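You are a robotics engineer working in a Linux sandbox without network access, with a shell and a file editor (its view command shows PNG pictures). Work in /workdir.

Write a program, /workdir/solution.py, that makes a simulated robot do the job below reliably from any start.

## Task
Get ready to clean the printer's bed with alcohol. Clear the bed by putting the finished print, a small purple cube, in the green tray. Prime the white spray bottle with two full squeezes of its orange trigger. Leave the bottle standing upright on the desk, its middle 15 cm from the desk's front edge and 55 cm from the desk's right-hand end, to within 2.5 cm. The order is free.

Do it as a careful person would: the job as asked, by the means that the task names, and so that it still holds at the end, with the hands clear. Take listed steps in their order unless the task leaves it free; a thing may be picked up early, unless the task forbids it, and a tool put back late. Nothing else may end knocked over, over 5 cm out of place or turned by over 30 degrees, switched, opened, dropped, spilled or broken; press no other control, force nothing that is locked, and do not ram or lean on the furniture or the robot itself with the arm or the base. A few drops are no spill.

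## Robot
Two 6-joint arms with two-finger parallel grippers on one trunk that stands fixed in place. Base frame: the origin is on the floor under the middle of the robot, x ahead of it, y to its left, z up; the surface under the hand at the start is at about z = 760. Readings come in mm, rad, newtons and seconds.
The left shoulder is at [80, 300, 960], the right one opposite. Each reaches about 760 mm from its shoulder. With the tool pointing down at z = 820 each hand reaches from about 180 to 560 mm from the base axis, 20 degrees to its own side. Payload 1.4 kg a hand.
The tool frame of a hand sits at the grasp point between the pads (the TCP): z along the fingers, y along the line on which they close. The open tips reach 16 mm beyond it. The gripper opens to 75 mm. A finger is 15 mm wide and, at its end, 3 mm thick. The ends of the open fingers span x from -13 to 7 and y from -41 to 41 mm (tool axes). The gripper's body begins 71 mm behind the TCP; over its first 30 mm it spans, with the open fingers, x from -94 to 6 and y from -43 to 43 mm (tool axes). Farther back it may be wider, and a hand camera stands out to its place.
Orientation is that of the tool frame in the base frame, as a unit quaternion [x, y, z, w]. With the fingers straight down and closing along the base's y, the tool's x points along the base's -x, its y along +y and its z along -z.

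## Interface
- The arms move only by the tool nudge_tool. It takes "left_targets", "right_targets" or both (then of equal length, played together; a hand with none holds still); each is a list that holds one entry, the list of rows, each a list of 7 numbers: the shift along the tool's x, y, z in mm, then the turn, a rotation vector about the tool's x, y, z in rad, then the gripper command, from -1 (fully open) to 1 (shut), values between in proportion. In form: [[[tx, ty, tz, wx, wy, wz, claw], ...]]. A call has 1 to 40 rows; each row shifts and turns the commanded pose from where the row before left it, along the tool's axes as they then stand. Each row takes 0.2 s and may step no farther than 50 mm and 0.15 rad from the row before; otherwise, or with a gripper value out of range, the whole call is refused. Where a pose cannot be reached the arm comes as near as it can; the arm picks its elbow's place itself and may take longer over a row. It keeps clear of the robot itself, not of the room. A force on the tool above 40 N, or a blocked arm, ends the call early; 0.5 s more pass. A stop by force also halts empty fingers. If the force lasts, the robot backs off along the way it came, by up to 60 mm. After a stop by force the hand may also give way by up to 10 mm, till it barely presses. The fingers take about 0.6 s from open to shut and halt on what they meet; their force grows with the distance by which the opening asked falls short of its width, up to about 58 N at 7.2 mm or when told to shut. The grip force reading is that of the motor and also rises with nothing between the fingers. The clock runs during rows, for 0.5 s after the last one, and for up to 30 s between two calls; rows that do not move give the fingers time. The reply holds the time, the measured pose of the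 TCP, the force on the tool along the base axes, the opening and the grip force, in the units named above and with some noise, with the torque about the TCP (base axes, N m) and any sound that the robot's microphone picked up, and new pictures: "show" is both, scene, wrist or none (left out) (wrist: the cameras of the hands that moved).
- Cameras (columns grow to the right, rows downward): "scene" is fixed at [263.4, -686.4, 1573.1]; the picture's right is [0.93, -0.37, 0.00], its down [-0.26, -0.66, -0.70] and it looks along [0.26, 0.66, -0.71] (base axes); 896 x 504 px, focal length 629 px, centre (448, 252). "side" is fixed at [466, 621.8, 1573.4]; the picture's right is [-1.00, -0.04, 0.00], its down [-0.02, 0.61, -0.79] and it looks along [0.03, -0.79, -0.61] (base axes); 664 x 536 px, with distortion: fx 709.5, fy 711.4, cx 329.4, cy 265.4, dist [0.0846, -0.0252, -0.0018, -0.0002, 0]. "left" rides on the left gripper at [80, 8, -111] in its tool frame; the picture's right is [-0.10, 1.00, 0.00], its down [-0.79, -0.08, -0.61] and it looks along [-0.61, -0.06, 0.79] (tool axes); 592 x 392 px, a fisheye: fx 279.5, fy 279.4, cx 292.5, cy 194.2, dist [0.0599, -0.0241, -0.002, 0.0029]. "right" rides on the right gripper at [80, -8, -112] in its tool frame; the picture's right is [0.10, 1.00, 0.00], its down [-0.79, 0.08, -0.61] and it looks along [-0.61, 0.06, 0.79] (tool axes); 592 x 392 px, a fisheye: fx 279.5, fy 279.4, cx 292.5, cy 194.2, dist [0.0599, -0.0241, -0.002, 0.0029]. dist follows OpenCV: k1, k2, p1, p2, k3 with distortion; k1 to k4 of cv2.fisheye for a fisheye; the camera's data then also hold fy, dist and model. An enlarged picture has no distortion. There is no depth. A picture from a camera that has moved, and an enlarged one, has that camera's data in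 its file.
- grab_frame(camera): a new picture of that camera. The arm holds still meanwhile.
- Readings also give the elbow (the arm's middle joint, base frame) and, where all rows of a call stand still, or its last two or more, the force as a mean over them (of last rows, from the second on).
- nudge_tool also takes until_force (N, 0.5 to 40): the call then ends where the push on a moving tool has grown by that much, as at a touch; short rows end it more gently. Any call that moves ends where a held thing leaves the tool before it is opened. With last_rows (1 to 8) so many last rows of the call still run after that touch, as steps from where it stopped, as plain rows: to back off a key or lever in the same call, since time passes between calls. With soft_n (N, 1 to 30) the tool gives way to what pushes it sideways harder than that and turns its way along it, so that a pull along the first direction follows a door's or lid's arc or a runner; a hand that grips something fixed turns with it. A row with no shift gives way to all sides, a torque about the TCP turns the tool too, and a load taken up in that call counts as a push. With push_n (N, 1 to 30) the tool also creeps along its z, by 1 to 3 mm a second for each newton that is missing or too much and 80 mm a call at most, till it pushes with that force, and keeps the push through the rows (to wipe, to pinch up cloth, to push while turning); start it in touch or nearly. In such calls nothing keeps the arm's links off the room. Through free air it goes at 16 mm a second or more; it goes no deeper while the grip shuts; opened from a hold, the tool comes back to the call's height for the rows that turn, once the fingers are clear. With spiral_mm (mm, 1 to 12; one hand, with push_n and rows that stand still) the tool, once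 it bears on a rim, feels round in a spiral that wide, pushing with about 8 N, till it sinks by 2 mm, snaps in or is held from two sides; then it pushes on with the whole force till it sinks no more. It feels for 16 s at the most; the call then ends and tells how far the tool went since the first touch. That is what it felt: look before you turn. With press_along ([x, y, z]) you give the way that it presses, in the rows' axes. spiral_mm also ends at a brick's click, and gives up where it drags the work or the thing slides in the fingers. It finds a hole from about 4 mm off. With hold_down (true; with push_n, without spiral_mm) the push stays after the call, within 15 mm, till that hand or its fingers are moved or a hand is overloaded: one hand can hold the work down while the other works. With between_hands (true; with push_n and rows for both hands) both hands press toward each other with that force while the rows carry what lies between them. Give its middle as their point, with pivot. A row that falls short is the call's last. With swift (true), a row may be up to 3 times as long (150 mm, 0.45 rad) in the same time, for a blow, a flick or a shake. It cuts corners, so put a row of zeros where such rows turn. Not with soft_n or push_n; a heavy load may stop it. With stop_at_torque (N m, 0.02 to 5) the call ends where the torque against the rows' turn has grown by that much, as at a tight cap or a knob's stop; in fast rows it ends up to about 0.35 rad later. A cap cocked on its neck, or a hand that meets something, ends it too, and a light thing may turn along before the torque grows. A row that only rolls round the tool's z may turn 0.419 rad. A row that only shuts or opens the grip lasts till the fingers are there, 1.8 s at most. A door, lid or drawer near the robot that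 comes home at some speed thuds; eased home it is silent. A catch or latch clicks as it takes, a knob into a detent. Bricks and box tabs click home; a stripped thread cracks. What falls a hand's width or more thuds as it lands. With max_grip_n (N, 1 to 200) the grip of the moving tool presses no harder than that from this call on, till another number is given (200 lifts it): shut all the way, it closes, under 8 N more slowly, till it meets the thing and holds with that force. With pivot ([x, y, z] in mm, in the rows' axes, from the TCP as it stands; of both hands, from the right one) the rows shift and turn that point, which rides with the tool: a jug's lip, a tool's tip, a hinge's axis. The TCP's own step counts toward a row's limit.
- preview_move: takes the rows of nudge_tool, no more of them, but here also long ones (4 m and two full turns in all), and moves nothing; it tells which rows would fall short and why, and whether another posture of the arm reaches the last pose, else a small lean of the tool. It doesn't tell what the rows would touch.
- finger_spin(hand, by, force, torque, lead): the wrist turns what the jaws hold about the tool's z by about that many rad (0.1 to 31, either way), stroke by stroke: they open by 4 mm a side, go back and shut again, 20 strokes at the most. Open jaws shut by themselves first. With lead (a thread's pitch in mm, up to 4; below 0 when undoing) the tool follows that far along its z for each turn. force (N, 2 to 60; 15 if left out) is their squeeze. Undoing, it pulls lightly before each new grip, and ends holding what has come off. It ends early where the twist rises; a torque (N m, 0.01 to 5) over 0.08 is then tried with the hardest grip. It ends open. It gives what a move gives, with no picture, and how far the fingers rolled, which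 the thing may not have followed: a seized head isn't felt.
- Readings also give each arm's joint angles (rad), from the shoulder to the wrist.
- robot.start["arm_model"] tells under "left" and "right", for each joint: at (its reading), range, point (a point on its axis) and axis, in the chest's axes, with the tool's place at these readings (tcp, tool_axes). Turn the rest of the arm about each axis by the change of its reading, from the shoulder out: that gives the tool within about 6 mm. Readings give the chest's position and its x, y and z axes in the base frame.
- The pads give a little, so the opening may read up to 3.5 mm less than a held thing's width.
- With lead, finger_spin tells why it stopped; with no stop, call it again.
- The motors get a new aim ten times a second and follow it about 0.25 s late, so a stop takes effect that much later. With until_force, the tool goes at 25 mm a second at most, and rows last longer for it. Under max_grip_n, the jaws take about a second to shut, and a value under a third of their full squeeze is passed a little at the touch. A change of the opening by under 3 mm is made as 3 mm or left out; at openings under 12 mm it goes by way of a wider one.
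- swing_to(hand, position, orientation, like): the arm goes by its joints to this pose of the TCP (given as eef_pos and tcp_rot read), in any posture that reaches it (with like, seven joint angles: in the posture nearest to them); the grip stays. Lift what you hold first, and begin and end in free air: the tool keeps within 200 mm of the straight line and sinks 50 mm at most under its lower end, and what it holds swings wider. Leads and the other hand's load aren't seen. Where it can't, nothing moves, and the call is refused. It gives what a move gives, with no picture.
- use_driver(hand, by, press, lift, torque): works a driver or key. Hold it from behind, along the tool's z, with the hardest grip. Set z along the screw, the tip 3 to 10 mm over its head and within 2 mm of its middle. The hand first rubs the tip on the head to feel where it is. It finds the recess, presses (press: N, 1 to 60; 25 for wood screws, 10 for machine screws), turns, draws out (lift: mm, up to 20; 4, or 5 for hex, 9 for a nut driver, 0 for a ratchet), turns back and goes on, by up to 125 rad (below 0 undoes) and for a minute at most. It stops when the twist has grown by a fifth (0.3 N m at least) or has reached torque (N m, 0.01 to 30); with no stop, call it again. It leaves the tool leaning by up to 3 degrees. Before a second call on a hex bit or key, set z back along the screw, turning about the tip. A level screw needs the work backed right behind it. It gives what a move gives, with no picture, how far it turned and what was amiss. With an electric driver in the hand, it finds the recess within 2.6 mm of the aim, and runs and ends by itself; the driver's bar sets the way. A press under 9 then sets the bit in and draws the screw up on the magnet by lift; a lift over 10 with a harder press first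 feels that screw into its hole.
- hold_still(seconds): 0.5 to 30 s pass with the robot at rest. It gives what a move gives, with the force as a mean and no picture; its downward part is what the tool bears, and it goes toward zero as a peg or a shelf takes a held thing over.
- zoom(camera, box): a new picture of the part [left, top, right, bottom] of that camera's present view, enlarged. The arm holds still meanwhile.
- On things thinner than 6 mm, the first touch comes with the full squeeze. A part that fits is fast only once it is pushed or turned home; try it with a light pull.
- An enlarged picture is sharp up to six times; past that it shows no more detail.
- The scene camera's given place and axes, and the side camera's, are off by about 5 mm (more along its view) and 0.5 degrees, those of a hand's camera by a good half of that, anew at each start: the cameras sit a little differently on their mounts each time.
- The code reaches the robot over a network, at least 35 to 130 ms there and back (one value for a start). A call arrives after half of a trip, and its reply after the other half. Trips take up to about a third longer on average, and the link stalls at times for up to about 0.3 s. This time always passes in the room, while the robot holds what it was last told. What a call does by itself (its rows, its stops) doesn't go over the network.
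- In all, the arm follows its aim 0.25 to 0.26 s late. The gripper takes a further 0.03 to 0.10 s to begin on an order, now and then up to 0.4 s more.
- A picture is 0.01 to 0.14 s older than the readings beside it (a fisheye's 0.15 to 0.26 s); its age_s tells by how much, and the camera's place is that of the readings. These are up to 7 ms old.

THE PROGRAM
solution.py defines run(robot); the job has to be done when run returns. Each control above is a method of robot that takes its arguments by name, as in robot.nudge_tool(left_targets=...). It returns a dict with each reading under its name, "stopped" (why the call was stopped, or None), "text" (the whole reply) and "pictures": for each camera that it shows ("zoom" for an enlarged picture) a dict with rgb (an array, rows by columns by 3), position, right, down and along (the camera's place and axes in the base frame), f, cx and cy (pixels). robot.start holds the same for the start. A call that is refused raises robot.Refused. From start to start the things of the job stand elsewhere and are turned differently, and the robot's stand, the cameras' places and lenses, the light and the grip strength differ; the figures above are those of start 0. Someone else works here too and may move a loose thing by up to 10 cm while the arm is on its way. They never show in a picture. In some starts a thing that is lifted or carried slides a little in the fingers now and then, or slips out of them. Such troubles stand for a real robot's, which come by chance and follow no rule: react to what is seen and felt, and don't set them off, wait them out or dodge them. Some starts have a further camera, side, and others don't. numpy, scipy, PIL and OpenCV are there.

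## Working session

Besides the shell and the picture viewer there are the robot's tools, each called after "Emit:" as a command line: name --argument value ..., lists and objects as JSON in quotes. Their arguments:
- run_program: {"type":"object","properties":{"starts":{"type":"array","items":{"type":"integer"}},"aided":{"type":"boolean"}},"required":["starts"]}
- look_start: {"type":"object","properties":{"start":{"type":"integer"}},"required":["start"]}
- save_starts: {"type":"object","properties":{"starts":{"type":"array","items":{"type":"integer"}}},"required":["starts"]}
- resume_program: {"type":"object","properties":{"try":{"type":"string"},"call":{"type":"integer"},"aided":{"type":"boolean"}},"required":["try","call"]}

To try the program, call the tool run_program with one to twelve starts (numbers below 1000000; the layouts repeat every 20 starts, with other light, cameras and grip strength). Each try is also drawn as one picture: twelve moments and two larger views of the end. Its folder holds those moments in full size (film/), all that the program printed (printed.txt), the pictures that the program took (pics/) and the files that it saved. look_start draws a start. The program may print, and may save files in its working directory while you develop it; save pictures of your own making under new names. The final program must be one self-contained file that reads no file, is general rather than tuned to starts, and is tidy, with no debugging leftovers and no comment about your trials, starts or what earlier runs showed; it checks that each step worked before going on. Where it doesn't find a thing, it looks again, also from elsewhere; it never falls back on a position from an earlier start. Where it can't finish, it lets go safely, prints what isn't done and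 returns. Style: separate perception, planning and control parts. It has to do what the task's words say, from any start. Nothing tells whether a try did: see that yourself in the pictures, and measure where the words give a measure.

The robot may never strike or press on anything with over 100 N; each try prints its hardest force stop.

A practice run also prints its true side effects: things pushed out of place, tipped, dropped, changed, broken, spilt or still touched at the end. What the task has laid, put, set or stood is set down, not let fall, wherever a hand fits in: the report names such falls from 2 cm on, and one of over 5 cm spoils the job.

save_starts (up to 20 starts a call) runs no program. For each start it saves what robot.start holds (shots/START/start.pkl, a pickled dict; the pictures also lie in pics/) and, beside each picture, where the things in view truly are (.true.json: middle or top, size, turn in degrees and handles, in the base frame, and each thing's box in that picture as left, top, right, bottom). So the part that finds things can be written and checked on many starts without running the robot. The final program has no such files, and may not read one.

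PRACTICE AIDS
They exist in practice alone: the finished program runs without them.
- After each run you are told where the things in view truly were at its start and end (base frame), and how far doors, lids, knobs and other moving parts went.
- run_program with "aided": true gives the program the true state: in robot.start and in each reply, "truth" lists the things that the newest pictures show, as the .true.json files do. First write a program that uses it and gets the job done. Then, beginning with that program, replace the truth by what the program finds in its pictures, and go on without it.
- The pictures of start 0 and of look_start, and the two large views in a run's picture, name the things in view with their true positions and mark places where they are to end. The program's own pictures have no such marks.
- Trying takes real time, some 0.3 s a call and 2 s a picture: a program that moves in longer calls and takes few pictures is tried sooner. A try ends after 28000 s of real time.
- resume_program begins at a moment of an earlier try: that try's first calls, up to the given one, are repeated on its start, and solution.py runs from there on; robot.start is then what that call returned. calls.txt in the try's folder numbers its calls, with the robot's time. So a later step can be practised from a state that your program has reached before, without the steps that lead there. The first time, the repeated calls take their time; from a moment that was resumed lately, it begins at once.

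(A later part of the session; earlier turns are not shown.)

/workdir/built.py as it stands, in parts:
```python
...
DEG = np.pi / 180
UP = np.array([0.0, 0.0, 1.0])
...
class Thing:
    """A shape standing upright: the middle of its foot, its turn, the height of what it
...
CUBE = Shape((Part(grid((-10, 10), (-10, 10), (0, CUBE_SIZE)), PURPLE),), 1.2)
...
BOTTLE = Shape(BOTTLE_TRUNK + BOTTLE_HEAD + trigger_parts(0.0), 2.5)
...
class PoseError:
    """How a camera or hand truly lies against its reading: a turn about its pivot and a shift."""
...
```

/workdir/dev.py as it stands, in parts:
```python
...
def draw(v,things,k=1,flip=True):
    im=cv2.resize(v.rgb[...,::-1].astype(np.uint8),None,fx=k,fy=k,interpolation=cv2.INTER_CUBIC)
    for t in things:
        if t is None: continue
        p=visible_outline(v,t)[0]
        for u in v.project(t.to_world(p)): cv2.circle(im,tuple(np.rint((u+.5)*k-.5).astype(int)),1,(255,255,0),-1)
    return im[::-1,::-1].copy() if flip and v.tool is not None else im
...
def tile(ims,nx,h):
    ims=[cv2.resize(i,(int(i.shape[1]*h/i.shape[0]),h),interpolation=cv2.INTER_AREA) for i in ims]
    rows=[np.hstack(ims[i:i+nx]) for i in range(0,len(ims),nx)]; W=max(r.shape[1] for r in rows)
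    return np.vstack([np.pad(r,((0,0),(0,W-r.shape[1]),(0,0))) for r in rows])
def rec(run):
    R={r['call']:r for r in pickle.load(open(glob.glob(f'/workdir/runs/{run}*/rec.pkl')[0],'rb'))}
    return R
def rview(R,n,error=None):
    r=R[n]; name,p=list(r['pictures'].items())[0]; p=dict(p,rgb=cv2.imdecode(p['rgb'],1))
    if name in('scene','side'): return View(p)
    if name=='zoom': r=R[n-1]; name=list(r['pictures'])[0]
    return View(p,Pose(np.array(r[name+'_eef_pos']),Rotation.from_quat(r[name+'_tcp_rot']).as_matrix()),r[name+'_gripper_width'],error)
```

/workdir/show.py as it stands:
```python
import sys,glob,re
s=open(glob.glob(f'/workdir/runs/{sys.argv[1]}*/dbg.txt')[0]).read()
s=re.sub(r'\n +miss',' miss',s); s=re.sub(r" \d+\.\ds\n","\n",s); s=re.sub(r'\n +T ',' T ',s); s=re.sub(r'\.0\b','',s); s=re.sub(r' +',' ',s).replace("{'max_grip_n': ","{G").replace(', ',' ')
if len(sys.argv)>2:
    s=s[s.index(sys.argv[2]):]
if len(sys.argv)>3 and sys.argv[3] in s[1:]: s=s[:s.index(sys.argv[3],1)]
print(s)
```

```bash
cd /workdir; python show.py 011 "== pick_cube" | grep -v "find_\|plan_path" | sed 's/ g0\(\.[0-9]\)\? / /; s/ F([^)]*)//'
```

```text
== pick_cube
 [16] plan_cube_grasp (0 0 10) y14 p28
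 17 26.9 r n6 d(83 35 4) -> (716.7 -140.2 970.6) y16 p26 w75.1 T cube [729 -208 918] -155 tilt 0 miss (-6.9 -1.3 -7.8) sag (-9 288 -539 257 7 -7)
== close_in
 18 27.8 r n2 d(-2 1 3) -> (715.9 -139.9 970.2) y16 p26 w75.1 miss (-7.7 -1 -8.2) sag (-9 328 -639 309 7 -4)
 19 28.8 r n2 d(-0 0 6) -> (715.3 -138.7 974.1) y16 p26 w75.1 miss (-8.3 0.2 -4.3) sag (-9 370 -726 345 3 -5)
 20 29.9 r n2 d(1 -2 2) -> (716 -138.8 975.3) y15 p26 w75.1 miss (-7.6 0.1 -3.1) sag (-11 413 -815 388 10 -7)
 21 30.9 r n2 d(-0 -5 0) -> (715 -140 968.4) y16 p26 w75.1 miss (-8.6 -1.1 -10) sag (-12 457 -927 448 5 -4)
 [22] track cube(741 -208 908) y30 m0.91 err(12 0 0) y5 E(1.1 -2.7 -1.8)-10
 23 33 r n3 d(-43 -10 0) -> (672.1 -150.2 965.1) y15 p30 w75.1 miss (-51.5 -11.3 -19.6) sag (-13 813 -1656 824 8 -3)
!! SETBACK close_in a thing is no longer where it was
!! SETBACK pick_cube a thing is no longer where it was
!! SETBACK clear_bed a thing is no longer where it was
== clear_bed
 24 34 r n2 d(0 0 0) -> (672 -150.2 964.6) y15 p30 w75.1 {G200} 
== search
== inspect_cube
 26 36.7 r n6 d(-73 -75 25) -> (600.4 -228.7 981.7) y9 p43 w75.1 miss (-37.5 -6.9 -13.3) sag (-8 1005 -2023 1011 3 -7)
 [27] fit cube(732 -208 908) y19 m0.92 err(3 -0 -0) y-6 | bed(816 -202 908) y0 m0.60 err(5 -3 0) y0 E(1.3 2 -2.2)-6
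== pick_cube
 [27] plan_cube_grasp (0 0 10) y16 p30
 28 40.1 r n8 d(-1 9 -50) -> (595.1 -223.9 927.8) y18 p29 w75.1 miss (-130.7 -13.7 -53.1) sag (-8 1506 -3070 1541 10 -6)
== close_in
 29 42.7 r n10 d(-206 -17 -75) -> (386.7 -243 855.1) y18 p28 w75.1 miss (-339.1 -32.8 -125.8) sag (-12 2463 -5134 2658 9 -6)
 30 44.1 r n24 d(-454 -42 -207) -> (343.6 -247.4 842.5) y18 p28 w75.1 right hand out of reach approached as far as the arm can: row 4 (row 4: joint 3 at its end (1 is at the shoulder); short by 14 mm and 0 rad) miss (-382.2 -37.2 -138.4) sag (-14 3504 -7376 3871 8 -8)
 31 44.9 r n27 d(-131 -11 -98) -> (343.1 -247.2 842.4) y18 p28 w75.1 right hand out of reach approached as far as the arm can: row 1 (row 1: joint 3 at its end (1 is at the shoulder); short by 10 mm and 0 rad) miss (-382.7 -37 -138.5) sag (-18 4545 -9622 5090 10 -9)
 32 50.9 r n27 d(338 29 213) -> (684.6 -219.5 1055.2) y18 p28 w75.1 miss (-41.2 -9.3 74.3) sag (-7 4771 -9737 4994 -1 -4)
 [33] track cube(735 -207 908) y23 m0.98 err(6 1 0) y-2 E(1.6 2.2 -2.4)-6
 34 53.8 r n7 d(26 1 31) -> (702.2 -216.9 1079.9) y18 p28 w75.1 right hand out of reach approached as far as the arm can: row 7 (row 7: the arm is stretched; short by 8 mm and 0 rad) miss (-26.2 -7.7 98.6) sag (2 4761 -9318 4588 -9 3)
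 35 56.1 r n8 d(-109 -11 -17) -> (594.7 -227.2 1052.7) y18 p30 w75.1 miss (-133.7 -18 71.4) sag (11 5392 -10032 4646 -15 6)
 36 58.3 r n11 d(185 22 48) -> (688.3 -217.9 1098) y18 p29 w75.1 right hand out of reach approached as far as the arm can: row 8 (row 8: the arm is stretched; short by 14 mm and 0 rad) miss (-40.1 -8.7 116.7) sag (20 5396 -9543 4150 -20 11)
 37 60.8 r n9 d(-120 -14 32) -> (569.3 -231.7 1119.2) y18 p29 w75.1 miss (-159.1 -22.5 137.9) sag (34 6103 -10094 3974 -29 17)
 [38] track cube(743 -206 908) y22 m1.00 err(14 2 -0) y-3 E(2.3 1.8 -2.3)-5
 39 65.1 r n15 d(169 24 -78) -> (707.1 -214.8 1077.8) y18 p27 w75.1 right hand out of reach approached as far as the arm can: row 14 (row 14: the arm is stretched; short by 7 mm and 0 rad) miss (-29.6 -7.3 97.8) sag (44 6152 -9800 3662 -43 19)
 40 67.3 r n8 d(-61 -10 47) -> (646.1 -221.8 1110.1) y18 p30 w75.1 miss (-90.6 -14.3 130.1) sag (55 6558 -9974 3405 -57 24)
 41 70.1 r n11 d(26 5 -40) -> (667.5 -219.3 1085.1) y18 p27 w75.1 miss (-69.2 -11.8 105.1) sag (63 6960 -10292 3355 -61 28)
 42 72.5 r n9 d(-11 -0 -94) -> (659.9 -217.9 981.1) y18 p30 w75.1 miss (-76.8 -10.4 1.1) sag (66 7379 -11011 3633 -63 35)
 [43] track cube(735 -204 908) y23 m1.00 err(6 4 0) y-2 E(1.8 3 -2.5)-5
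 44 75.1 r n6 d(14 6 -116) -> (670.3 -218.2 914.6) y18 p24 w74.8 T cube [735 -207 918] -155 tilt 0 miss (-57.9 -12.8 -66) sag (76 7620 -11765 4213 -62 42)
 45 76.2 r n7 d(59 10 -149) -> (670.9 -219 901.9) y17 p25 w75.1 stopped in row 3 (right hand): the force on the tool passed its limit at 40 N (the readings are from after the stop); the commanded pose is now the measured one T cube [745 -207 918] -156 tilt 0
!! SETBACK close_in the right arm was stopped in row 3 (right hand): the force on the tool passed its limit at 40 N (the readings are from after the stop); the commanded pose is now the measured one
!! SETBACK pick_cube the right arm was stopped in row 3 (right hand): the force on the tool passed its limit at 40 N (the readings are from after the stop); the commanded pose is now the measured one
!! SETBACK clear_bed the right arm was stopped in row 3 (right hand): the force on the tool passed its limit at 40 N (the readings are from after the stop); the commanded pose is now the measured one
== clear_bed
 46 77.2 r n2 d(0 0 0) -> (671 -219 902.1) y17 p25 w75.1 {G200} 
== search
== inspect_cube
 48 83.1 r n18 d(-23 202 76) -> (672.1 -13.9 993.9) y28 p27 w75.1 miss (1 -2.3 12) sag (2 35 -43 42 0 17)
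!! SETBACK inspect_cube the cube is no longer where it was
!! SETBACK clear_bed the cube is no longer where it was
== clear_bed
 50 84.9 r n2 d(0 0 0) -> (671.4 -13 993.7) y28 p27 w75.1 {G200} 
== search
== inspect_cube
 53 89 r n12 d(-52 -209 21) -> (650 -225.3 1000.7) y9 p43 w75.1 miss (-1.2 1.1 1.1) sag (1 43 -53 45 -4 7)
 [54] fit cube(746 -209 908) y21 m0.89 err(1 -2 -0) y-3 | bed(825 -206 908) y0 m0.64 err(14 -7 0) y0 E(0.8 1.9 -2.8)-6
== pick_cube
 [54] plan_cube_grasp (0 0 10) y20 p25
 55 92.3 r n6 d(90 29 2) -> (743.2 -209.9 984) y22 p23 w75.1 miss (3.8 1.4 3.2) sag (-1 18 2 21 -4 3)
== close_in
 56 93.3 r n2 d(-6 -2 5) -> (736.3 -210.7 964.8) y22 p25 w75.1 miss (-3.1 0.6 -16) sag (-2 7 -17 17 -4 -3)
 57 94.5 r n3 d(4 -1 22) -> (739.8 -212.2 987.1) y22 p22 w75.1 miss (0.4 -0.9 6.3) sag (-1 21 -32 37 -4 2)
 58 95.4 r n2 d(-2 0 -23) -> (739.4 -212.5 990.8) y22 p23 w75.1 miss (0 -1.2 10) sag (1 35 -32 39 -9 3)
 59 96.4 r n2 d(-0 3 -10) -> (740 -210.5 977.7) y22 p24 w75.1 miss (0.6 0.8 -3.1) sag (-2 25 -20 30 -1 4)
 [60] track cube(750 -203 908) y21 m0.99 err(5 4 0) y-3 E(2 1.4 -2.8)-8
 61 98.5 r n2 d(2 5 5) -> (742.8 -205.9 981.7) y22 p24 w75.1 miss (0.1 -0.7 -0.8) sag (1 23 -18 30 -6 -1)
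 [62] track cube(750 -202 908) y22 m1.00 err(5 5 0) y-2 E(2.2 1.6 -2.9)-8
 63 100.6 r n3 d(-0 1 -14) -> (742.2 -204.1 952.6) y22 p25 w75.1 miss (-0.4 0.7 -5.1) sag (-0 19 -26 36 -6 -1)
 64 101.6 r n2 d(0 -0 9) -> (742.7 -205 961.7) y22 p24 w75.1 miss (0.1 -0.2 4) sag (1 19 -11 21 -5 -3)
 65 102.6 r n2 d(-0 -0 -8) -> (742.2 -204.3 953.2) y22 p24 w75.1 miss (-0.4 0.5 -4.5) sag (0 18 -26 35 -7 -4)
 66 103.6 r n2 d(1 -0 8) -> (742 -204.6 955.1) y22 p25 w75.1 miss (-0.6 0.2 -2.6) sag (-1 18 -32 36 -2 -1)
 [67] track cube(749 -202 908) y23 m0.97 err(4 5 0) y-1 E(2.6 2.2 -2.9)-9
 68 105.9 r n3 d(1 0 -24) -> (743.2 -204.7 939.2) y22 p24 w75.1 miss (1 -0.4 5.8) sag (0 14 -8 14 -5 1)
 69 107.1 r n2 d(-1 0 -6) -> (742.8 -204.3 933.4) y22 p23 w75.1 miss (0.6 0 0) sag (-1 18 -22 35 -2 0)
 [70] track cube(769 -193 908) y38 m0.95 err(24 14 0) y14 E(0.7 7.6 -3.9)-12
 71 109.5 r n5 d(-4 -3 53) -> (741.5 -204.7 983.2) y23 p18 w75.1 miss (-0.7 -0.4 -3.2) sag (1 17 -30 38 -8 1)
!! SETBACK close_in a thing is no longer where it was
!! SETBACK pick_cube a thing is no longer where it was
!! SETBACK clear_bed a thing is no longer where it was
== clear_bed
 72 110.5 r n2 d(0 0 0) -> (741.5 -204.9 982.9) y23 p18 w75.1 {G200} 
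== search
== inspect_cube
 74 113.2 r n6 d(-81 2 43) -> (653.3 -216.5 1008.2) y12 p38 w75.1 miss (-3 -0.5 2.2) sag (1 33 -49 42 -8 7)
 [75] fit cube(746 -206 908) y18 m0.90 err(1 1 -0) y-6 | bed(825 -202 908) y-0 m0.64 err(14 -3 0) y-0 E(1.1 2.4 -2.7)-8
== pick_cube
 [75] plan_cube_grasp (0 0 10) y12 p28
 76 116.4 r n6 d(94 12 -24) -> (740.7 -207.7 990.3) y14 p25 w75.1 miss (1.4 -0.3 7.8) sag (2 33 -30 34 -7 8)
== close_in
 77 117.4 r n2 d(-3 -0 -14) -> (740.4 -207.3 980.8) y14 p25 w75.1 miss (1.1 0.1 -1.7) sag (1 27 -25 37 -6 7)
 [78] track cube(751 -205 908) y20 m0.97 err(6 2 -0) y-4 E(2.3 2.3 -2.8)-7
 79 119.4 r n3 d(4 3 -24) -> (744.1 -206.6 955.8) y14 p26 w75.1 miss (0 -0.3 -1.4) sag (2 21 -15 27 -9 2)
 [80] track cube(751 -202 908) y24 m0.99 err(6 5 -0) y0 E(1.8 3 -3)-7
 81 121.5 r n3 d(1 3 -9) -> (744.8 -203.8 931.1) y15 p25 w75.1 miss (0.7 -0.4 -0.7) sag (2 14 -2 18 -6 2)
 [82] track cube(763 -199 908) y30 m0.94 err(18 8 0) y6 E(1 6.7 -3.4)-11
 83 123.3 r n2 d(13 7 -3) -> (755.7 -198.6 945.1) y15 p20 w75.1 miss (-0.4 1.8 9.2) sag (1 30 -11 25 -6 5)
 84 124.3 r n2 d(1 -5 -9) -> (757.2 -200.4 931.7) y15 p21 w75.1 miss (1.1 -0 -4.2) sag (1 19 -3 26 -4 4)
 85 125.3 r n2 d(-3 -0 13) -> (756.4 -200.7 930.4) y15 p21 w75.1 miss (0.3 -0.3 -5.5) sag (2 14 -19 47 -7 5)
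 86 126.3 r n2 d(1 -2 9) -> (754.6 -202.2 936.1) y15 p22 w75.1 miss (-1.5 -1.8 0.2) sag (3 17 -14 27 -6 1)
 [87] track cube(769 -200 908) y37 m0.94 err(24 7 0) y13 E(1.2 8.4 -3.8)-14
 88 128.1 r n2 d(9 2 -10) -> (763.1 -201.4 947.5) y15 p19 w75.1 miss (0.6 0.4 8.7) sag (3 27 -5 20 -8 2)
 89 129.1 r n2 d(-3 -0 -15) -> (762.5 -201.4 935.3) y16 p20 w75.1 miss (0 0.4 -3.5) sag (3 23 -11 30 -8 4)
 90 130.1 r n2 d(1 -1 5) -> (761.4 -201.8 933.9) y15 p20 w75.1 miss (-1.1 -0 -4.9) sag (2 22 -11 21 -6 5)
 91 131.1 r n2 d(3 -0 23) -> (763.6 -202.5 939) y15 p19 w75.1 miss (1.1 -0.7 0.2) sag (3 18 -6 23 -6 2)
 [92] track cube(781 -196 908) y53 m0.83 err(36 11 0) y29 E(-0 9.3 -4.8)-19
 93 132.9 r n2 d(8 6 -12) -> (774.1 -196.8 950.7) y17 p18 w75.1 miss (-0.1 1.1 6.7) sag (1 28 -9 26 -8 4)
 94 133.9 r n2 d(-0 -1 -7) -> (774.5 -197.1 936.3) y17 p19 w75.1 miss (0.3 0.8 -7.7) sag (0 12 2 21 -6 5)
 95 134.9 r n2 d(-1 -1 19) -> (773.3 -198 935.3) y17 p19 w75.1 miss (-0.9 -0.1 -8.7) sag (1 1 3 14 -7 7)
 96 135.9 r n2 d(1 0 9) -> (774.1 -197.9 947.2) y16 p18 w75.1 miss (-0.1 0 3.2) sag (1 9 -6 24 -9 3)
 [97] track cube(770 -198 908) y43 m0.93 err(25 9 -0) y19 E(1.1 10.2 -4.1)-18
 98 141.6 r n3 d(0 0 0) -> (773.5 -198.4 946.4) y16 p18 w0 g11.2 {G25} 
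 99 143.1 r n5 d(-2 -0 38) -> (773.3 -199.2 1009.6) y16 p17 w0 g11.1 miss (-0.2 -0.8 13.2) sag (2 31 -19 36 -6 3)
!! SETBACK pick_cube the cube was missed
!! SETBACK clear_bed the cube was missed
== clear_bed
 100 145.5 r n2 d(0 0 0) -> (773 -198.6 1009.3) y16 p17 w75.1 {G200} 
== search
== inspect_cube
 104 149.3 r n8 d(-111 -7 54) -> (650.3 -216.3 1011.4) y12 p42 w75.1 miss (-4.8 -1.5 -9.8) sag (2 47 -73 51 -7 11)
 [105] fit cube(743 -206 908) y18 m0.79 err(-2 1 -0) y-6 | bed(822 -203 908) y-0 m0.66 err(11 -4 0) y-0 E(1.1 2 -2.6)-10
== pick_cube
 [105] plan_cube_grasp (0 0 10) y12 p28
 106 152.5 r n6 d(96 13 -22) -> (738.3 -206.5 988.4) y14 p26 w75.1 miss (2.4 0.9 3.8) sag (1 29 -27 26 -2 7)
== close_in
 107 153.5 r n2 d(-5 -1 5) -> (736.3 -207.7 976.6) y14 p26 w75.1 miss (0.4 -0.3 -8) sag (2 23 -44 44 -4 4)
 108 154.5 r n2 d(-1 -0 12) -> (735.8 -207.5 987.8) y15 p26 w75.1 miss (-0.1 -0.1 3.2) sag (2 24 -34 36 -8 3)
 109 155.5 r n2 d(1 -2 -7) -> (736.3 -209 984.5) y14 p26 w75.1 miss (0.4 -1.6 -0.1) sag (3 20 -29 32 -9 4)
 [110] track cube(752 -205 908) y21 m0.97 err(7 2 -0) y-3 E(2.6 3 -2.8)-8
 111 157.4 r n2 d(9 6 -12) -> (746.1 -206 994.6) y14 p24 w75.1 miss (0.8 0 11.8) sag (4 25 -5 19 -10 -3)
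 112 158.4 r n2 d(-1 -0 -16) -> (744.7 -204.5 977.5) y15 p25 w75.1 miss (-0.6 1.5 -5.3) sag (-1 28 -27 35 -3 3)
 113 159.3 r n2 d(1 -4 9) -> (745.1 -206.3 980.7) y15 p26 w75.1 miss (-0.2 -0.3 -2.1) sag (1 21 -16 23 -9 3)
 [114] track cube(751 -205 908) y22 m1.00 err(6 2 -0) y-2 E(2.1 1.9 -2.8)-7
 115 161.4 r n3 d(-1 -0 -13) -> (744.7 -206.4 955.6) y14 p26 w75.1 miss (0.9 0.3 -1.8) sag (0 15 -11 25 -6 2)
 [116] track cube(750 -205 908) y23 m0.95 err(5 2 0) y-1 E(2 3.1 -2.9)-8
 117 163.6 r n3 d(-0 -0 -22) -> (742.1 -206 931.8) y15 p25 w75.1 miss (-1.3 0.2 -1.2) sag (0 20 -26 33 -8 1)
 [118] track cube(765 -202 908) y31 m0.96 err(20 5 0) y7 E(1.3 5.2 -3.4)-11
 119 165.6 r n3 d(16 3 -5) -> (758.6 -203 941.3) y15 p23 w75.1 miss (0.5 0.6 4.9) sag (-0 20 -10 19 -8 4)
 120 166.6 r n2 d(-1 -1 -9) -> (758.8 -204.7 935.4) y15 p23 w75.1 miss (0.7 -1.1 -1) sag (1 19 -16 31 -5 5)
 [121] track cube(768 -200 908) y35 m0.94 err(23 7 0) y11 E(1.3 6.4 -3.6)-13
 122 168.4 r n2 d(1 7 2) -> (760.4 -200.9 937.4) y15 p22 w75.1 miss (-0.5 0.8 -0.3) sag (-0 18 -12 25 -4 2)
 [123] track cube(767 -197 908) y35 m0.94 err(22 10 0) y11 E(1.4 7.7 -3.7)-13
 124 170.3 r n2 d(0 0 16) -> (760.4 -200.3 930.7) y15 p21 w75.1 miss (0.4 -1.4 -7.2) sag (2 3 -0 15 -8 0)
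 125 171.3 r n2 d(-1 1 7) -> (760.2 -198.5 941.8) y15 p20 w75.1 miss (0.2 0.4 3.9) sag (1 9 -4 19 -5 -0)
 126 172.5 r n2 d(-0 2 -15) -> (759.3 -197.6 937.9) y15 p20 w75.1 miss (-0.7 1.3 0) sag (0 13 -11 23 -5 1)
 [127] track cube(774 -195 908) y44 m0.91 err(29 12 0) y20 E(1.4 9.2 -4.1)-15
 128 177.3 r n3 d(0 0 0) -> (759.4 -197.2 940.7) y16 p20 w18 g24 {G25} T cube [741 -204 921] -170 tilt 2
 129 178.9 r n5 d(-0 -0 50) -> (758.8 -196.6 984.9) y16 p20 w18 g23.9 T cube [741 -204 965] -170 tilt 2 miss (-0.6 0.6 -5.8) sag (-0 20 -34 37 -9 5)
== put_cube
 [129] plan_cube_drop (60 -21 14) y-22 p54
 130 185.7 r n19 d(-243 120 -53) -> (503.7 -190 849.5) y-18 p44 w18 g24 T cube [484 -184 843] 156 tilt 24 miss (6.4 -1.5 0.9) sag (5 6 -15 44 -4 20)
 [131] track tray(542 -236 760) y152 m0.84 err(-0 2 -0) y-1 E(1 1.3 -3.8)-1
 132 187.8 r n3 d(-3 3 -10) -> (496.4 -189.7 837.4) y-19 p52 w18 g23.8 T cube [476 -182 835] 154 tilt 32 miss (0.1 -2.1 2.5) sag (7 15 -18 39 -2 19)
 133 188.7 r n2 d(-1 4 -3) -> (496.7 -187.3 834.4) y-19 p52 w18 g24.2 T cube [477 -182 832] 154 tilt 32 miss (0.4 0.3 -0.5) sag (6 11 -15 39 -1 17)
 134 190.1 r n4 d(-2 -1 -41) -> (496.6 -187.1 798.1) y-19 p52 w18 g24.4 T cube [477 -182 796] 154 tilt 32 miss (0.3 0.5 1.2) sag (6 13 -13 35 1 13)
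 135 191.5 r n4 d(-0 -0 -13) -> (496.9 -186.4 784.3) y-18 p53 w18 g23.8 T cube [478 -181 782] 154 tilt 32 miss (0.6 1.2 -0.6) sag (4 7 -4 28 4 11)
 136 192.7 r n2 d(0 0 0) -> (496.9 -186.4 784.3) y-18 p53 w32 {G200} T cube [475 -181 774] 157 tilt 0 T tray [542 -233 775] 152 tilt 0
 137 194.3 r n5 d(4 2 63) -> (494.8 -186.4 834.6) y-18 p53 w32 miss (-2.1 0 0.3) sag (3 15 -15 32 3 12)
== overview
 138 198.2 r n15 d(60 -58 151) -> (471.5 -230.5 992.5) y1 p83 w32 right hand out of reach approached as far as the arm can: row 15 (row 15: joint 4 at its end (1 is at the shoulder); short by 6 mm and 0.052 rad) miss (-21.5 -1.6 -0.8) sag (-4 319 -558 329 22 -34)
 [139] fit tray(545 -236 760) y151 m1.00 err(3 -3 -0) y-1 | bottle(581 211 760) y268 m0.89 err(11 -5 0) y-2 | desk(422 -515 760) y-1 m0.89 err(-8 -5 0) y-1 E(-0.9 1.8 -3.8)7
 GOAL miss seen (-6.3 174.4) true (-10 171)
== carry_bottle
== reach_neck
 140 203.1 l n2 d(0 0 0) -> (327.3 270.4 1059.5) y-0 p50 w47.9 {G200} 
 141 205.1 l n7 d(90 -42 -59) -> (414.6 237 996.9) y-10 p48 w47.9 miss (-4.1 -1.5 -9.1) sag (7 -3 -15 -15 -3 3)
 [142] plan_neck_grasp (0 0 169) y1 p4
 143 209.9 l n10 d(99 -22 -29) -> (492.1 209.2 928.2) y-0 p-0 w47.9 miss (-0.2 0 6.4) sag (4 8 -20 -0 5 2)
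< truncated lines 168-178 >
... d(2 -0 1) -> (561 211.5 930.4) y1 p2 w47.9 T bottle [572 206 873] 88 tilt 1 miss (0.4 0.5 -3.1) sag (3 -5 -23 15 4 -3)
 154 222.9 l n2 d(1 -0 15) -> (561.3 211.5 930.9) y1 p2 w47.9 T bottle [571 206 873] 88 tilt 1 miss (0.7 0.5 -2.6) sag (3 -4 -17 -11 2 -1)
 155 223.9 l n2 d(-4 1 1) -> (560.4 211.5 931.8) y1 p2 w47.9 miss (-0.2 0.5 -1.7) sag (3 -2 -15 -27 4 -2)
 [156] track bottle(566 211 760) y270 m0.65 err(-5 -4 -1) y3 E(3.9 1.5 -0.2)-23
 157 227.4 l n2 d(6 -1 6) -> (561.4 212 932.7) y1 p3 w47.9 T bottle [572 207 873] 86 tilt 1 miss (-1.8 0.6 -2.6) sag (2 -7 -26 -12 6 -3)
 158 228.4 l n2 d(2 2 3) -> (562.7 212.6 935) y1 p3 w47.9 T bottle [573 207 873] 85 tilt 2 miss (-0.5 1.2 -0.3) sag (2 -2 -27 -22 6 -1)
 [159] track bottle(568 212 760) y267 m0.65 err(-6 -4 -1) y2 E(3.6 1.5 0)-22
 160 232.5 l n3 d(0 0 0) -> (563.5 213 935.9) y1 p3 w32.6 g36.7 {G40} T bottle [573 206 873] 85 tilt 2
 161 233.9 l n4 d(2 -0 20) -> (559.8 214 937.6) y1 p6 w32.6 g36.2 T bottle [566 208 874] 85 tilt 5 miss (-3.7 1 -18.3) sag (2 -18 -28 -63 3 -0)
 162 235.6 l n3 d(5 -1 21) -> (558.8 214.8 935.3) y1 p7 w32.6 g36 stopped in row 3 (left hand): the arm was blocked; the commanded pose is now the measured one T bottle [565 209 874] 85 tilt 6
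!! SETBACK carry_bottle the left arm was stopped in row 3 (left hand): the arm was blocked; the commanded pose is now the measured one
== carry_bottle
== reach_neck
 163 237 l n2 d(0 0 0) -> (558.8 215.3 935.1) y2 p7 w47.6 {G200} 
 164 240.8 l n13 d(-121 40 145) -> (404.5 240.4 1030.4) y-10 p43 w47.6 T bottle [554 212 872] 85 tilt 0 miss (-1.7 0.1 2.1) sag (-1 15 -11 7 -1 2)
 [165] plan_neck_grasp (0 0 169) y-5 p4
 166 245.4 l n9 d(113 -11 -76) -> (480.4 228 924.8) y-5 p3 w47.6 miss (1.6 0.8 -3.2) sag (-4 9 -4 -2 -1 3)
== close_in
 167 246.4 l n2 d(-1 -1 12) -> (478.2 225.6 928) y-5 p2 w47.6 miss (-0.6 -1.6 0) sag (2 9 -6 1 -7 -2)
 [168] track bottle(549 215 760) y264 m0.79 err(-6 -6 0) y-1 E(3.7 2.8 -0.3)-22
 169 249.9 l n3 d(-18 -3 6) -> (461.9 224.4 932.1) y-5 p1 w47.6 miss (1.2 1.3 -2.2) sag (-4 -6 -4 13 -1 1)
 170 250.9 l n2 d(-2 -1 -1) -> (460.5 221.6 935.8) y-5 p1 w47.6 miss (-0.2 -1.5 1.5) sag (1 -3 -4 14 -4 -5)
 [171] track bottle(548 215 760) y264 m0.84 err(-7 -6 0) y-1 E(3.9 2.6 -0.3)-23
 172 253.2 l n4 d(43 -2 -4) -> (502.1 219.5 938.1) y-5 p1 w47.6 miss (1.9 -0.2 2.9) sag (-2 2 3 7 1 -2)
 173 254.2 l n2 d(-5 -0 -5) -> (499.5 219.5 933.4) y-5 p1 w47.6 miss (-0.7 -0.2 -1.8) sag (0 2 2 2 -4 -0)
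 [174] track bottle(548 216 760) y263 m0.82 err(-7 -6 -0) y-2 E(3.8 2.6 -0.3)-22
 175 256.5 l n4 d(49 -3 3) -> (543.7 216.1 935.5) y-5 p1 w47.6 T bottle [557 212 873] 84 tilt 2 miss (-1.1 -0.1 1.6) sag (1 14 -1 -11 -3 2)
 [176] track bottle(548 219 760) y265 m0.51 err(-10 -3 -1) y1 E(4.4 4.1 -0.4)-20
 177 259.8 l n2 d(-2 3 -6) -> (543.2 218 929.6) y-5 p-0 w47.6 T bottle [553 213 872] 82 tilt 0 miss (-1.3 -1.2 -2.4) sag (3 12 -5 -11 -2 -2)
 178 260.8 l n2 d(5 0 6) -> (544.1 218.8 930.3) y-5 p-0 w47.6 T bottle [554 213 872] 82 tilt 0 miss (-0.4 -0.4 -1.7) sag (5 8 -7 -3 -5 -0)
 [179] track bottle(547 218 760) y264 m0.68 err(-8 -4 0) y2 E(3 1.6 -0.3)-21
 180 264.2 l n2 d(1 1 11) -> (544.6 219.8 929.5) y-5 p3 w47.6 miss (0.4 1.2 -3.8) sag (2 1 -4 -9 0 0)
 181 265.2 l n2 d(1 -3 8) -> (544.5 219.6 932.6) y-5 p3 w47.6 T bottle [554 214 873] 80 tilt 1 miss (0.3 1 -0.7) sag (0 4 -4 -24 -0 0)
 [182] track bottle(551 218 760) y265 m0.61 err(-5 -6 -1) y5 E(3.3 1.3 -0.3)-23
 183 268.6 l n2 d(3 -2 -0) -> (546.5 218.8 934.2) y-4 p2 w47.6 T bottle [556 214 873] 79 tilt 1 miss (-1.3 0.8 -1.3) sag (-0 4 -10 -19 -3 0)
 [184] track bottle(552 217 760) y263 m0.62 err(-6 -6 -1) y4 E(3.1 1.6 -0.2)-23
 185 272.8 l n3 d(0 0 0) -> (547.4 219.1 934.7) y-4 p2 w32.6 g37.1 {G40} T bottle [556 213 873] 79 tilt 2
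 186 274.2 l n4 d(1 -0 20) -> (543.3 219 936.8) y-4 p5 w32.6 g36.3 T bottle [549 214 873] 79 tilt 4 miss (-4.1 -0.1 -17.9) sag (2 -16 -15 -44 -6 3)
 187 275.9 l n3 d(6 3 21) -> (541.8 221.7 934.6) y-4 p6 w32.6 g37.1 stopped in row 3 (left hand): the arm was blocked; the commanded pose is now the measured one T bottle [547 215 874] 79 tilt 5
!! SETBACK carry_bottle the left arm was stopped in row 3 (left hand): the arm was blocked; the commanded pose is now the measured one
== carry_bottle
== reach_neck
 188 277.1 l n2 d(0 0 0) -> (541.8 222 934.7) y-4 p6 w48.6 {G200} T bottle [547 214 874] 79 tilt 6
 189 281 l n13 d(-123 28 146) -> (387 244.1 1029.9) y-9 p43 w48.6 T bottle [536 218 872] 79 tilt 0 miss (-2.9 -0.2 1.3) sag (2 20 -19 15 -2 1)
 [190] plan_neck_grasp (0 0 169) y-10 p4
 191 285.6 l n9 d(115 -7 -75) -> (465.8 241.8 923.6) y-9 p2 w48.6 miss (3.4 2.3 -4.1) sag (-7 -3 -8 21 3 -2)
== close_in
 192 286.6 l n2 d(-4 -4 10) -> (463.1 238 925.8) y-9 p2 w48.6 miss (0.7 -1.5 -1.9) sag (0 -13 -4 24 -4 -4)
 193 287.6 l n2 d(-1 2 2) -> (462.6 239 930.1) y-10 p2 w48.6 miss (0.2 -0.5 2.4) sag (-1 6 -1 -1 1 0)
 [194] track bottle(531 224 760) y259 m0.76 err(-6 -4 0) y-0 E(2.9 2.5 -0.2)-22
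 195 291.1 l n3 d(-18 -1 6) -> (446.1 239.6 934.5) y-9 p1 w48.6 miss (1.6 1.1 0.6) sag (-7 4 5 -3 8 -4)
 [196] track bottle(532 222 760) y258 m0.78 err(-6 -6 0) y-1 E(2.9 2.4 -0)-23
 197 293.4 l n4 d(41 -11 -6) -> (483.1 228.5 935.1) y-9 p1 w48.6 miss (-1.1 -1.2 -0.3) sag (2 1 0 8 -5 -5)
 [198] track bottle(531 222 760) y258 m0.81 err(-7 -6 -0) y-1 E(3.2 2.5 -0.1)-21
 199 295.7 l n4 d(45 -5 -2) -> (526.8 224.6 931.5) y-10 p1 w48.6 T bottle [538 218 873] 78 tilt 1 miss (-1.1 2.3 -1.7) sag (-9 3 -3 2 12 -4)
 200 296.6 l n2 d(1 -3 1) -> (527.8 222.8 929.4) y-9 p2 w48.6 T bottle [537 219 872] 77 tilt 0 miss (-0.1 0.5 -3.8) sag (-10 -2 -2 -4 10 -2)
 201 297.6 l n2 d(1 -0 17) -> (528.2 222.7 932) y-9 p1 w48.6 T bottle [537 218 873] 77 tilt 0 miss (0.3 0.4 -1.2) sag (-6 -4 -2 -9 -2 -3)
 [202] track bottle(533 221 760) y260 m0.67 err(-6 -7 -1) y3 E(2.5 1.1 -0.1)-23
 203 300.9 l n2 d(1 -3 0) -> (528.5 221.8 932.4) y-9 p3 w48.6 T bottle [538 218 873] 76 tilt 1 miss (-1.6 0.7 -2.5) sag (-6 -6 -8 -6 -5 3)
 204 301.9 l n2 d(2 -1 3) -> (529.2 220.3 933.1) y-9 p3 w48.3 T bottle [539 217 873] 76 tilt 1 miss (-0.9 -0.8 -1.8) sag (-3 -6 -10 -9 -9 3)
 [205] track bottle(535 219 760) y260 m0.65 err(-6 -7 -1) y4 E(2.2 1.2 -0.1)-23
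 206 305.9 l n3 d(0 0 0) -> (530.4 219.3 935.5) y-10 p3 w32.6 g36 {G40} T bottle [539 215 873] 75 tilt 2
 207 307.3 l n4 d(1 -0 20) -> (525.7 219 936.9) y-10 p6 w32.6 g35.8 T bottle [531 215 874] 75 tilt 5 miss (-4.7 -0.3 -18.6) sag (-2 -21 -14 -44 2 -1)
 208 308.5 l n3 d(6 1 21) -> (525.4 219.7 939.5) y-10 p6 w32.6 g35.9 T bottle [530 215 875] 75 tilt 5 miss (-5 0.4 -16) sag (-2 -28 -23 -83 2 -2)
 209 309.7 l n3 d(5 -1 16) -> (526.4 219.6 943.7) y-10 p5 w32.6 g35.8 T bottle [531 215 879] 75 tilt 5 miss (-4 0.3 -11.8) sag (-2 -27 -29 -125 2 -2)
 210 311.9 l n3 d(3 -1 12) -> (532 219.1 961.5) y-10 p1 w31.6 g35.7 stopped in row 3 (left hand): the arm was blocked; the commanded pose is now the measured one T bottle [547 213 874] 63 tilt 10
!! SETBACK carry_bottle the left arm was stopped in row 3 (left hand): the arm was blocked; the commanded pose is now the measured one
== carry_bottle
== reach_neck
 211 313.1 l n2 d(0 0 0) -> (531.2 218.5 960.2) y-10 p1 w47.6 {G200} T bottle [547 214 874] 64 tilt 9
 212 317 l n14 d(-100 20 142) -> (373.1 246.3 1027.5) y-9 p44 w47.6 T bottle [530 222 872] 64 tilt 0 miss (-0.3 -0.1 -1.4) sag (2 8 -19 17 -2 5)
 [213] plan_neck_grasp (0 0 169) y-26 p4
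 214 321.7 l n9 d(132 -2 -57) -> (470.5 267.6 926.1) y-26 p1 w47.6 miss (3.5 -0.1 0.7) sag (6 2 -7 14 -11 2)
== close_in
 215 322.7 l n2 d(-7 -0 4) -> (466.3 266.7 924) y-26 p1 w47.6 miss (-0.7 -1 -1.4) sag (7 -1 -8 15 -6 1)
 [216] track bottle(526 228 760) y244 m0.76 err(-9 -3 0) y-0 E(0.9 2 -0.7)-19
 217 326 l n2 d(4 0 9) -> (467.3 269.1 933.4) y-26 p1 w47.6 miss (0.3 1.4 2) sag (-0 1 -6 17 0 7)
!! SETBACK close_in a thing is no longer where it was
!! SETBACK reach_neck a thing is no longer where it was
!! SETBACK carry_bottle a thing is no longer where it was
== carry_bottle
== reach_neck
 218 327 l n2 d(0 0 0) -> (467.6 268.8 933.9) y-26 p1 w47.6 {G200} 
 219 329.4 l n9 d(-40 -39 106) -> (382 252.9 1023.9) y-8 p44 w47.6 miss (-1.3 0.6 -1.2) sag (2 0 -1 2 -1 -4)
 [220] plan_neck_grasp (0 0 169) y-26 p4
 221 333.7 l n10 d(118 -11 -57) -> (466.8 266.6 926.8) y-26 p0 w47.6 miss (-0.6 0.4 2.9) sag (1 14 -3 -6 -2 -4)
== close_in
 222 334.7 l n2 d(1 0 -3) -> (468.2 267 921.9) y-26 p1 w47.6 miss (0.8 0.8 -2) sag (-1 5 1 -5 3 -4)
 [223] track bottle(526 228 760) y246 m0.74 err(-8 -2 0) y2 E(1 2 -0.3)-19
 224 337.5 l n2 d(-0 -2 15) -> (469 266.5 933.9) y-25 p1 w47.6 miss (1.6 0.3 2.9) sag (-0 4 4 8 -3 5)
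!! SETBACK close_in a thing is no longer where it was
!! SETBACK reach_neck a thing is no longer where it was
!! SETBACK carry_bottle a thing is no longer where it was
== carry_bottle
== reach_neck
 225 338.5 l n2 d(0 0 0) -> (469 266.5 934) y-25 p1 w47.6 {G200} 
 226 340.9 l n9 d(-39 -36 105) -> (381.5 250.9 1019.3) y-9 p45 w47.6 miss (-2.8 -1.1 -5.4) sag (4 2 -6 2 -3 2)
 [227] plan_neck_grasp (0 0 169) y-27 p4
 228 345.3 l n10 d(118 -8 -52) -> (470.5 269.1 927.9) y-27 p0 w47.6 miss (2.9 2.4 2.9) sag (-1 4 4 -0 2 -5)
== close_in
 229 346.2 l n2 d(-7 -4 -7) -> (465.5 266.2 922.2) y-27 p1 w47.6 miss (-2.1 -0.5 -2.8) sag (-1 1 -3 2 3 -0)
 230 347.2 l n2 d(6 1 6) -> (469.4 266.6 925.9) y-27 p0 w47.6 miss (1.8 -0.1 0.9) sag (0 -2 3 7 1 3)
 [231] track bottle(526 226 760) y244 m0.76 err(-9 -5 0) y0 E(1 1.9 -0.8)-19
 232 350 l n2 d(-6 -1 6) -> (465.9 267.5 932.4) y-27 p2 w47.6 miss (-1.7 0.8 1.6) sag (-3 10 -3 3 2 4)
!! SETBACK close_in a thing is no longer where it was
!! SETBACK reach_neck a thing is no longer where it was
!! SETBACK carry_bottle a thing is no longer where it was
== overview
 233 351.8 r n4 d(-2 -5 -13) -> (470 -235.5 982.5) y4 p85 w32 miss (-6.2 -0.4 -2.6) sag (-6 400 -710 415 24 -36)
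 [234] fit tray(547 -229 760) y150 m1.00 err(5 4 -0) y-2 | bottle(557 253 760) y52 m0.74 err(23 22 0) y168 | desk(421 -501 760) y-2 m0.84 err(-9 9 0) y-2 E(0.6 1.6 -4.2)6
 GOAL miss seen (-35.3 211.6) true (-47.8 186.5)
== prime_bottle
== reach_neck
 235 355.8 l n2 d(0 0 0) -> (465.7 267.8 932.2) y-27 p2 w74.8 {G200} 
 236 358.6 l n10 d(-25 -19 106) -> (392.9 267.2 1022.2) y-5 p44 w74.8 miss (-0.4 -1.1 -2.3) sag (6 4 -6 4 -8 -1)
 [237] plan_neck_grasp (15 0 169) y-28 p4
 238 362.9 l n10 d(98 -39 -59) -> (463.8 254.2 926.6) y-27 p1 w74.8 miss (1 1.6 2) sag (-1 1 -1 13 2 -1)
== close_in
 239 363.9 l n2 d(-6 -3 -10) -> (462.9 252.3 920.4) y-27 p2 w74.8 miss (0.1 -0.3 -4.2) sag (1 -5 1 6 -3 4)
 240 364.9 l n2 d(0 -1 15) -> (461.6 250.9 927.1) y-27 p1 w74.8 miss (-1.2 -1.7 2.5) sag (4 4 -5 9 -4 2)
 241 365.9 l n2 d(4 4 -9) -> (464 253.1 925.7) y-27 p1 w74.8 miss (1.2 0.5 1.1) sag (2 6 1 4 -2 -1)
 [242] track bottle(525 227 760) y242 m0.80 err(-9 -3 0) y-2 E(1.3 1.9 -1.2)-19
 243 368.8 l n2 d(0 -1 14) -> (464.5 253 932.9) y-26 p2 w74.8 miss (1.7 0.4 2.1) sag (4 13 5 -8 -8 2)
!! SETBACK close_in a thing is no longer where it was
!! SETBACK reach_neck a thing is no longer where it was
!! SETBACK prime_bottle a thing is no longer where it was
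== prime_bottle
== reach_neck
 244 369.8 l n2 d(0 0 0) -> (464.5 252.9 932.9) y-26 p2 w74.8 {G200} 
 245 372.2 l n9 d(-34 -24 103) -> (386.3 250.5 1019) y-8 p44 w74.8 miss (0.8 0.5 -5.5) sag (-2 4 -6 5 2 -3)
 [246] plan_neck_grasp (15 0 169) y-28 p4
 247 377.5 l n12 d(111 -19 -68) -> (459.9 252.3 924.9) y-27 p1 w74.8 miss (1.2 0.7 0.7) sag (-1 7 -1 -3 0 -8)
== close_in
 [248] track bottle(525 227 760) y241 m0.78 err(-9 -4 0) y-3 E(1.3 1.9 -1.6)-19
 249 380.6 l n3 d(-24 2 8) -> (439.5 253.6 929.3) y-27 p1 w74.8 miss (-0.5 -1 -1.9) sag (-1 -16 -4 29 3 6)
 250 381.6 l n2 d(0 3 1) -> (439.5 256 932.3) y-26 p2 w74.8 miss (-0.5 1.4 1.1) sag (-2 -5 -4 20 -0 3)
 [251] track bottle(526 227 760) y241 m0.79 err(-8 -4 0) y-3 E(0.9 1.8 -1.5)-20
 252 384.1 l n4 d(39 -22 -3) -> (475.8 234.8 932.2) y-26 p2 w74.8 miss (-0.1 -1.1 -0.2) sag (3 -2 -4 13 -8 5)
 [253] track bottle(526 224 760) y242 m0.81 err(-8 -6 -0) y-2 E(1.5 1.8 -1.5)-20
 254 386.5 l n4 d(40 -23 1) -> (515.6 215.3 933.3) y-27 p2 w74.8 T bottle [533 221 873] 64 tilt 2 miss (-0.4 2.8 1.2) sag (-7 6 -4 2 7 -0)
 255 387.4 l n2 d(1 -3 2) -> (517.3 211.5 930.1) y-26 p2 w74.8 T bottle [532 221 873] 63 tilt 1 miss (1.3 -1 -2) sag (0 -4 -1 8 -8 -3)
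 256 388.4 l n2 d(-1 2 10) -> (516.5 212.4 930.3) y-26 p2 w74.8 T bottle [531 222 873] 62 tilt 1 miss (0.5 -0.1 -1.8) sag (1 -5 0 -4 -11 2)
 [257] track bottle(529 225 760) y240 m0.65 err(-6 -5 -1) y-2 E(1.1 0.9 -1.4)-21
 258 391.6 l n2 d(2 1 3) -> (516.8 212.7 930.6) y-27 p3 w74.8 T bottle [532 222 873] 62 tilt 1 miss (-2 -0.6 -2.9) sag (-1 -11 -5 3 -0 6)
 259 392.6 l n2 d(3 3 3) -> (518.1 213.8 931.7) y-27 p3 w74.8 miss (-0.7 0.5 -1.8) sag (-1 -7 -4 -16 2 4)
 260 393.6 l n2 d(1 0 -5) -> (519.6 214.5 933.3) y-27 p2 w74.5 T bottle [534 222 873] 59 tilt 2 miss (0.8 1.2 -0.2) sag (-3 -13 -4 -6 6 2)
 [261] track bottle(534 226 760) y241 m0.73 err(-5 -5 -1) y2 E(3 2.7 -1.5)-21
 262 396.5 l n2 d(4 -1 -0) -> (523.1 214 934.5) y-26 p0 w74.5 T bottle [536 223 873] 59 tilt 3 miss (-0.2 0.3 1.6) sag (-2 -2 -4 -21 4 1)
 [263] track bottle(535 226 760) y238 m0.66 err(-6 -5 -1) y-1 E(2 0.3 -1.3)-22
 264 399.9 l n2 d(1 -0 7) -> (525.3 213.6 935.9) y-27 p2 w74.5 T bottle [537 222 874] 59 tilt 4 miss (0.8 -1.3 1.6) sag (-2 -11 -3 2 10 7)
 265 400.9 l n2 d(0 2 -1) -> (524.7 214.8 935.6) y-27 p3 w74.5 miss (0.2 -0.1 1.3) sag (-4 -7 -1 -4 15 9)
 [266] track bottle(537 227 760) y237 m0.72 err(-5 -3 -2) y-2 E(0.5 -1.4 -1.2)-22
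 267 404.1 l n2 d(0 0 0) -> (525 215.3 935.6) y-27 p3 w63.6 g5.6 {G200} T trig 0.2 T bottle [536 221 873] 58 tilt 4
 268 405.6 l n3 d(0 0 0) -> (525.3 216.5 935.3) y-26 p3 w52.7 g59.1 {G200} heard: click T trig 20 T bottle [534 218 873] 58 tilt 3
 270 408.2 l n5 d(0 0 0) -> (525.4 216.7 935.3) y-26 p3 w61.5 g6.2 {G200} T trig 2.2 T bottle [535 220 874] 59 tilt 4
 271 409.2 l n2 d(0 0 0) -> (525.4 216.8 935.6) y-26 p3 w74.5 {G200} T trig -0 T bottle [536 222 875] 58 tilt 5
 273 411.2 l n2 d(0 0 0) -> (525.2 216.2 935.7) y-27 p3 w62.9 g2.4 {G200} T bottle [535 220 874] 58 tilt 4
 274 412.8 l n3 d(0 0 0) -> (525.8 218.5 934.9) y-26 p3 w51.7 g59.6 {G200} heard: click T trig 20 T bottle [533 217 875] 58 tilt 5
 276 415.1 l n5 d(0 0 0) -> (525.1 217.4 935.1) y-26 p3 w63.2 {G200} T trig -0 T bottle [534 219 875] 58 tilt 6
 277 416.3 l n2 d(0 0 0) -> (524.9 216.9 935.1) y-26 p3 w75.1 {G200} T bottle [532 216 875] 55 tilt 4
== leave_neck
 279 418.9 l n6 d(-52 25 -2) -> (475.9 241.1 939.8) y-26 p2 w75.1 T bottle [516 218 872] 40 tilt 0 miss (-0.7 -1.3 4.6) sag (-1 9 -5 -7 4 1)
 280 422.8 l n14 d(-64 -12 180) -> (334.7 270 1080.4) y1 p51 w75.1 miss (4.7 0 -1.6) sag (-1 2 -13 15 1 -5)
== overview
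 281 425 r n4 d(-10 13 -7) -> (459.4 -224.8 967.8) y4 p88 w32 miss (-15.8 -3.4 -17.6) sag (-3 518 -997 557 21 -35)
 [282] fit tray(545 -231 760) y151 m0.98 err(3 2 -0) y-1 | desk(420 -506 760) y-2 m0.74 err(-10 4 0) y-2 E(-0.2 1.8 -4.4)7
```

```bash
cd /workdir
python show.py 011 "== carry_bottle" | sed -n '8,24p' | cut -c1-190; cat > t14.py <<'E'
from dev import *
R=rec('011'); ims=[]
for n,b,e in ((80,Thing(CUBE,np.array([751,-202,908.]),24*DEG,908.),(1.8,3,-3,-7)),(82,Thing(CUBE,np.array([751,-202,908.]),24*DEG,908.),(1.8,3,-3,-7)),
  (174,Thing(BOTTLE,np.array([548,216,760.]),263*DEG),(3.8,2.6,-.3,-22)),(176,Thing(BOTTLE,np.array([548,216,760.]),263*DEG),(3.8,2.6,-.3,-22))):
    v=rview(R,n,PoseError(np.array(e[:3])*DEG,e[3]*UP)); ims.append(draw(v,[b],3)[200:1000,450:1350])
cv2.imwrite('pics/a.png',tile(ims,2,600))
E
python t14.py
```

```text
 [142] plan_path (492 209 912) c48 m14
 143 209.9 l n10 d(99 -22 -29) -> (492.1 209.2 928.2) y-0 p-0 F(-4 1 5) w47.9 g0.1 miss (-0.2 0 6.4) sag (4 8 -20 -0 5 2)
== close_in
 144 210.8 l n2 d(-1 0 -9) -> (493.3 208.8 921.3) y0 p0 F(-2 2 2) w47.9 g0.1 miss (1 -0.4 -0.5) sag (5 -3 -17 13 3 2)
 [145] find_bottle bottle(563 209 760) y269 m0.80 err(-7 -7 0) y-1 E(4.3 2.9 -0.1)-21
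 [145] track bottle(563 209 760) y269 m0.80 err(-7 -7 0) y-1 E(4.3 2.9 -0.1)-21
 146 214.3 l n3 d(-22 -0 17) -> (474.1 210.1 935.2) y1 p1 F(3 0 -7) w47.9 g0.1 miss (-0.5 2.6 2.1) sag (-4 17 -19 -9 11 0)
 147 215.3 l n2 d(-0 -2 -9) -> (472.9 207.4 930.7) y1 p1 F(-1 1 1) w47.9 g0.1 miss (-1.7 -0.1 -2.4) sag (-0 12 -23 -3 6 0)
 148 216.3 l n2 d(6 -0 13) -> (476.4 206.4 933.1) y1 p1 F(2 -2 -6) w47.9 g0.1 miss (1.8 -1.1 0) sag (-1 13 -14 -17 11 2)
 [149] track bottle(564 211 760) y269 m0.87 err(-6 -5 0) y-1 E(4.5 2.7 -0.1)-23
 150 218.6 l n4 d(39 4 -8) -> (516.8 208.8 934.5) y1 p1 F(-3 1 2) w47.9 g0.1 miss (0.5 -1.1 -0.7) sag (3 3 -13 -0 5 -0)
 [151] track bottle(564 211 760) y269 m0.83 err(-6 -4 -0) y-1 E(4.2 2.8 -0.1)-21
 152 220.9 l n4 d(44 3 -2) -> (558 211.4 931.2) y1 p1 F(-7 1 4) w47.9 g0 T bottle [571 206 873] 89 tilt 0 miss (-2.6 0.4 -2.3) sag (4 0 -25 15 4 -3)
 153 221.9 l n2 d(2 -0 1) -> (561 211.5 930.4) y1 p2 F(-5 0 2) w47.9 g0 T bottle [572 206 873] 88 tilt 1 miss (0.4 0.5 -3.1) sag (3 -5 -23 15 4 -3)
 154 222.9 l n2 d(1 -0 15) -> (561.3 211.5 930.9) y1 p2 F(-1 0 -4) w47.9 g0 T bottle [571 206 873] 88 tilt 1 miss (0.7 0.5 -2.6) sag (3 -4 -17 -11 2 -1)
 155 223.9 l n2 d(-4 1 1) -> (560.4 211.5 931.8) y1 p2 F(3 0 -3) w47.9 g0.1 miss (-0.2 0.5 -1.7) sag (3 -2 -15 -27 4 -2)
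 [156] find_bottle bottle(566 213 760) y88 m0.65 err(-5 -3 -1) y-179 E(0.8 1.5 -0.6)-23
```

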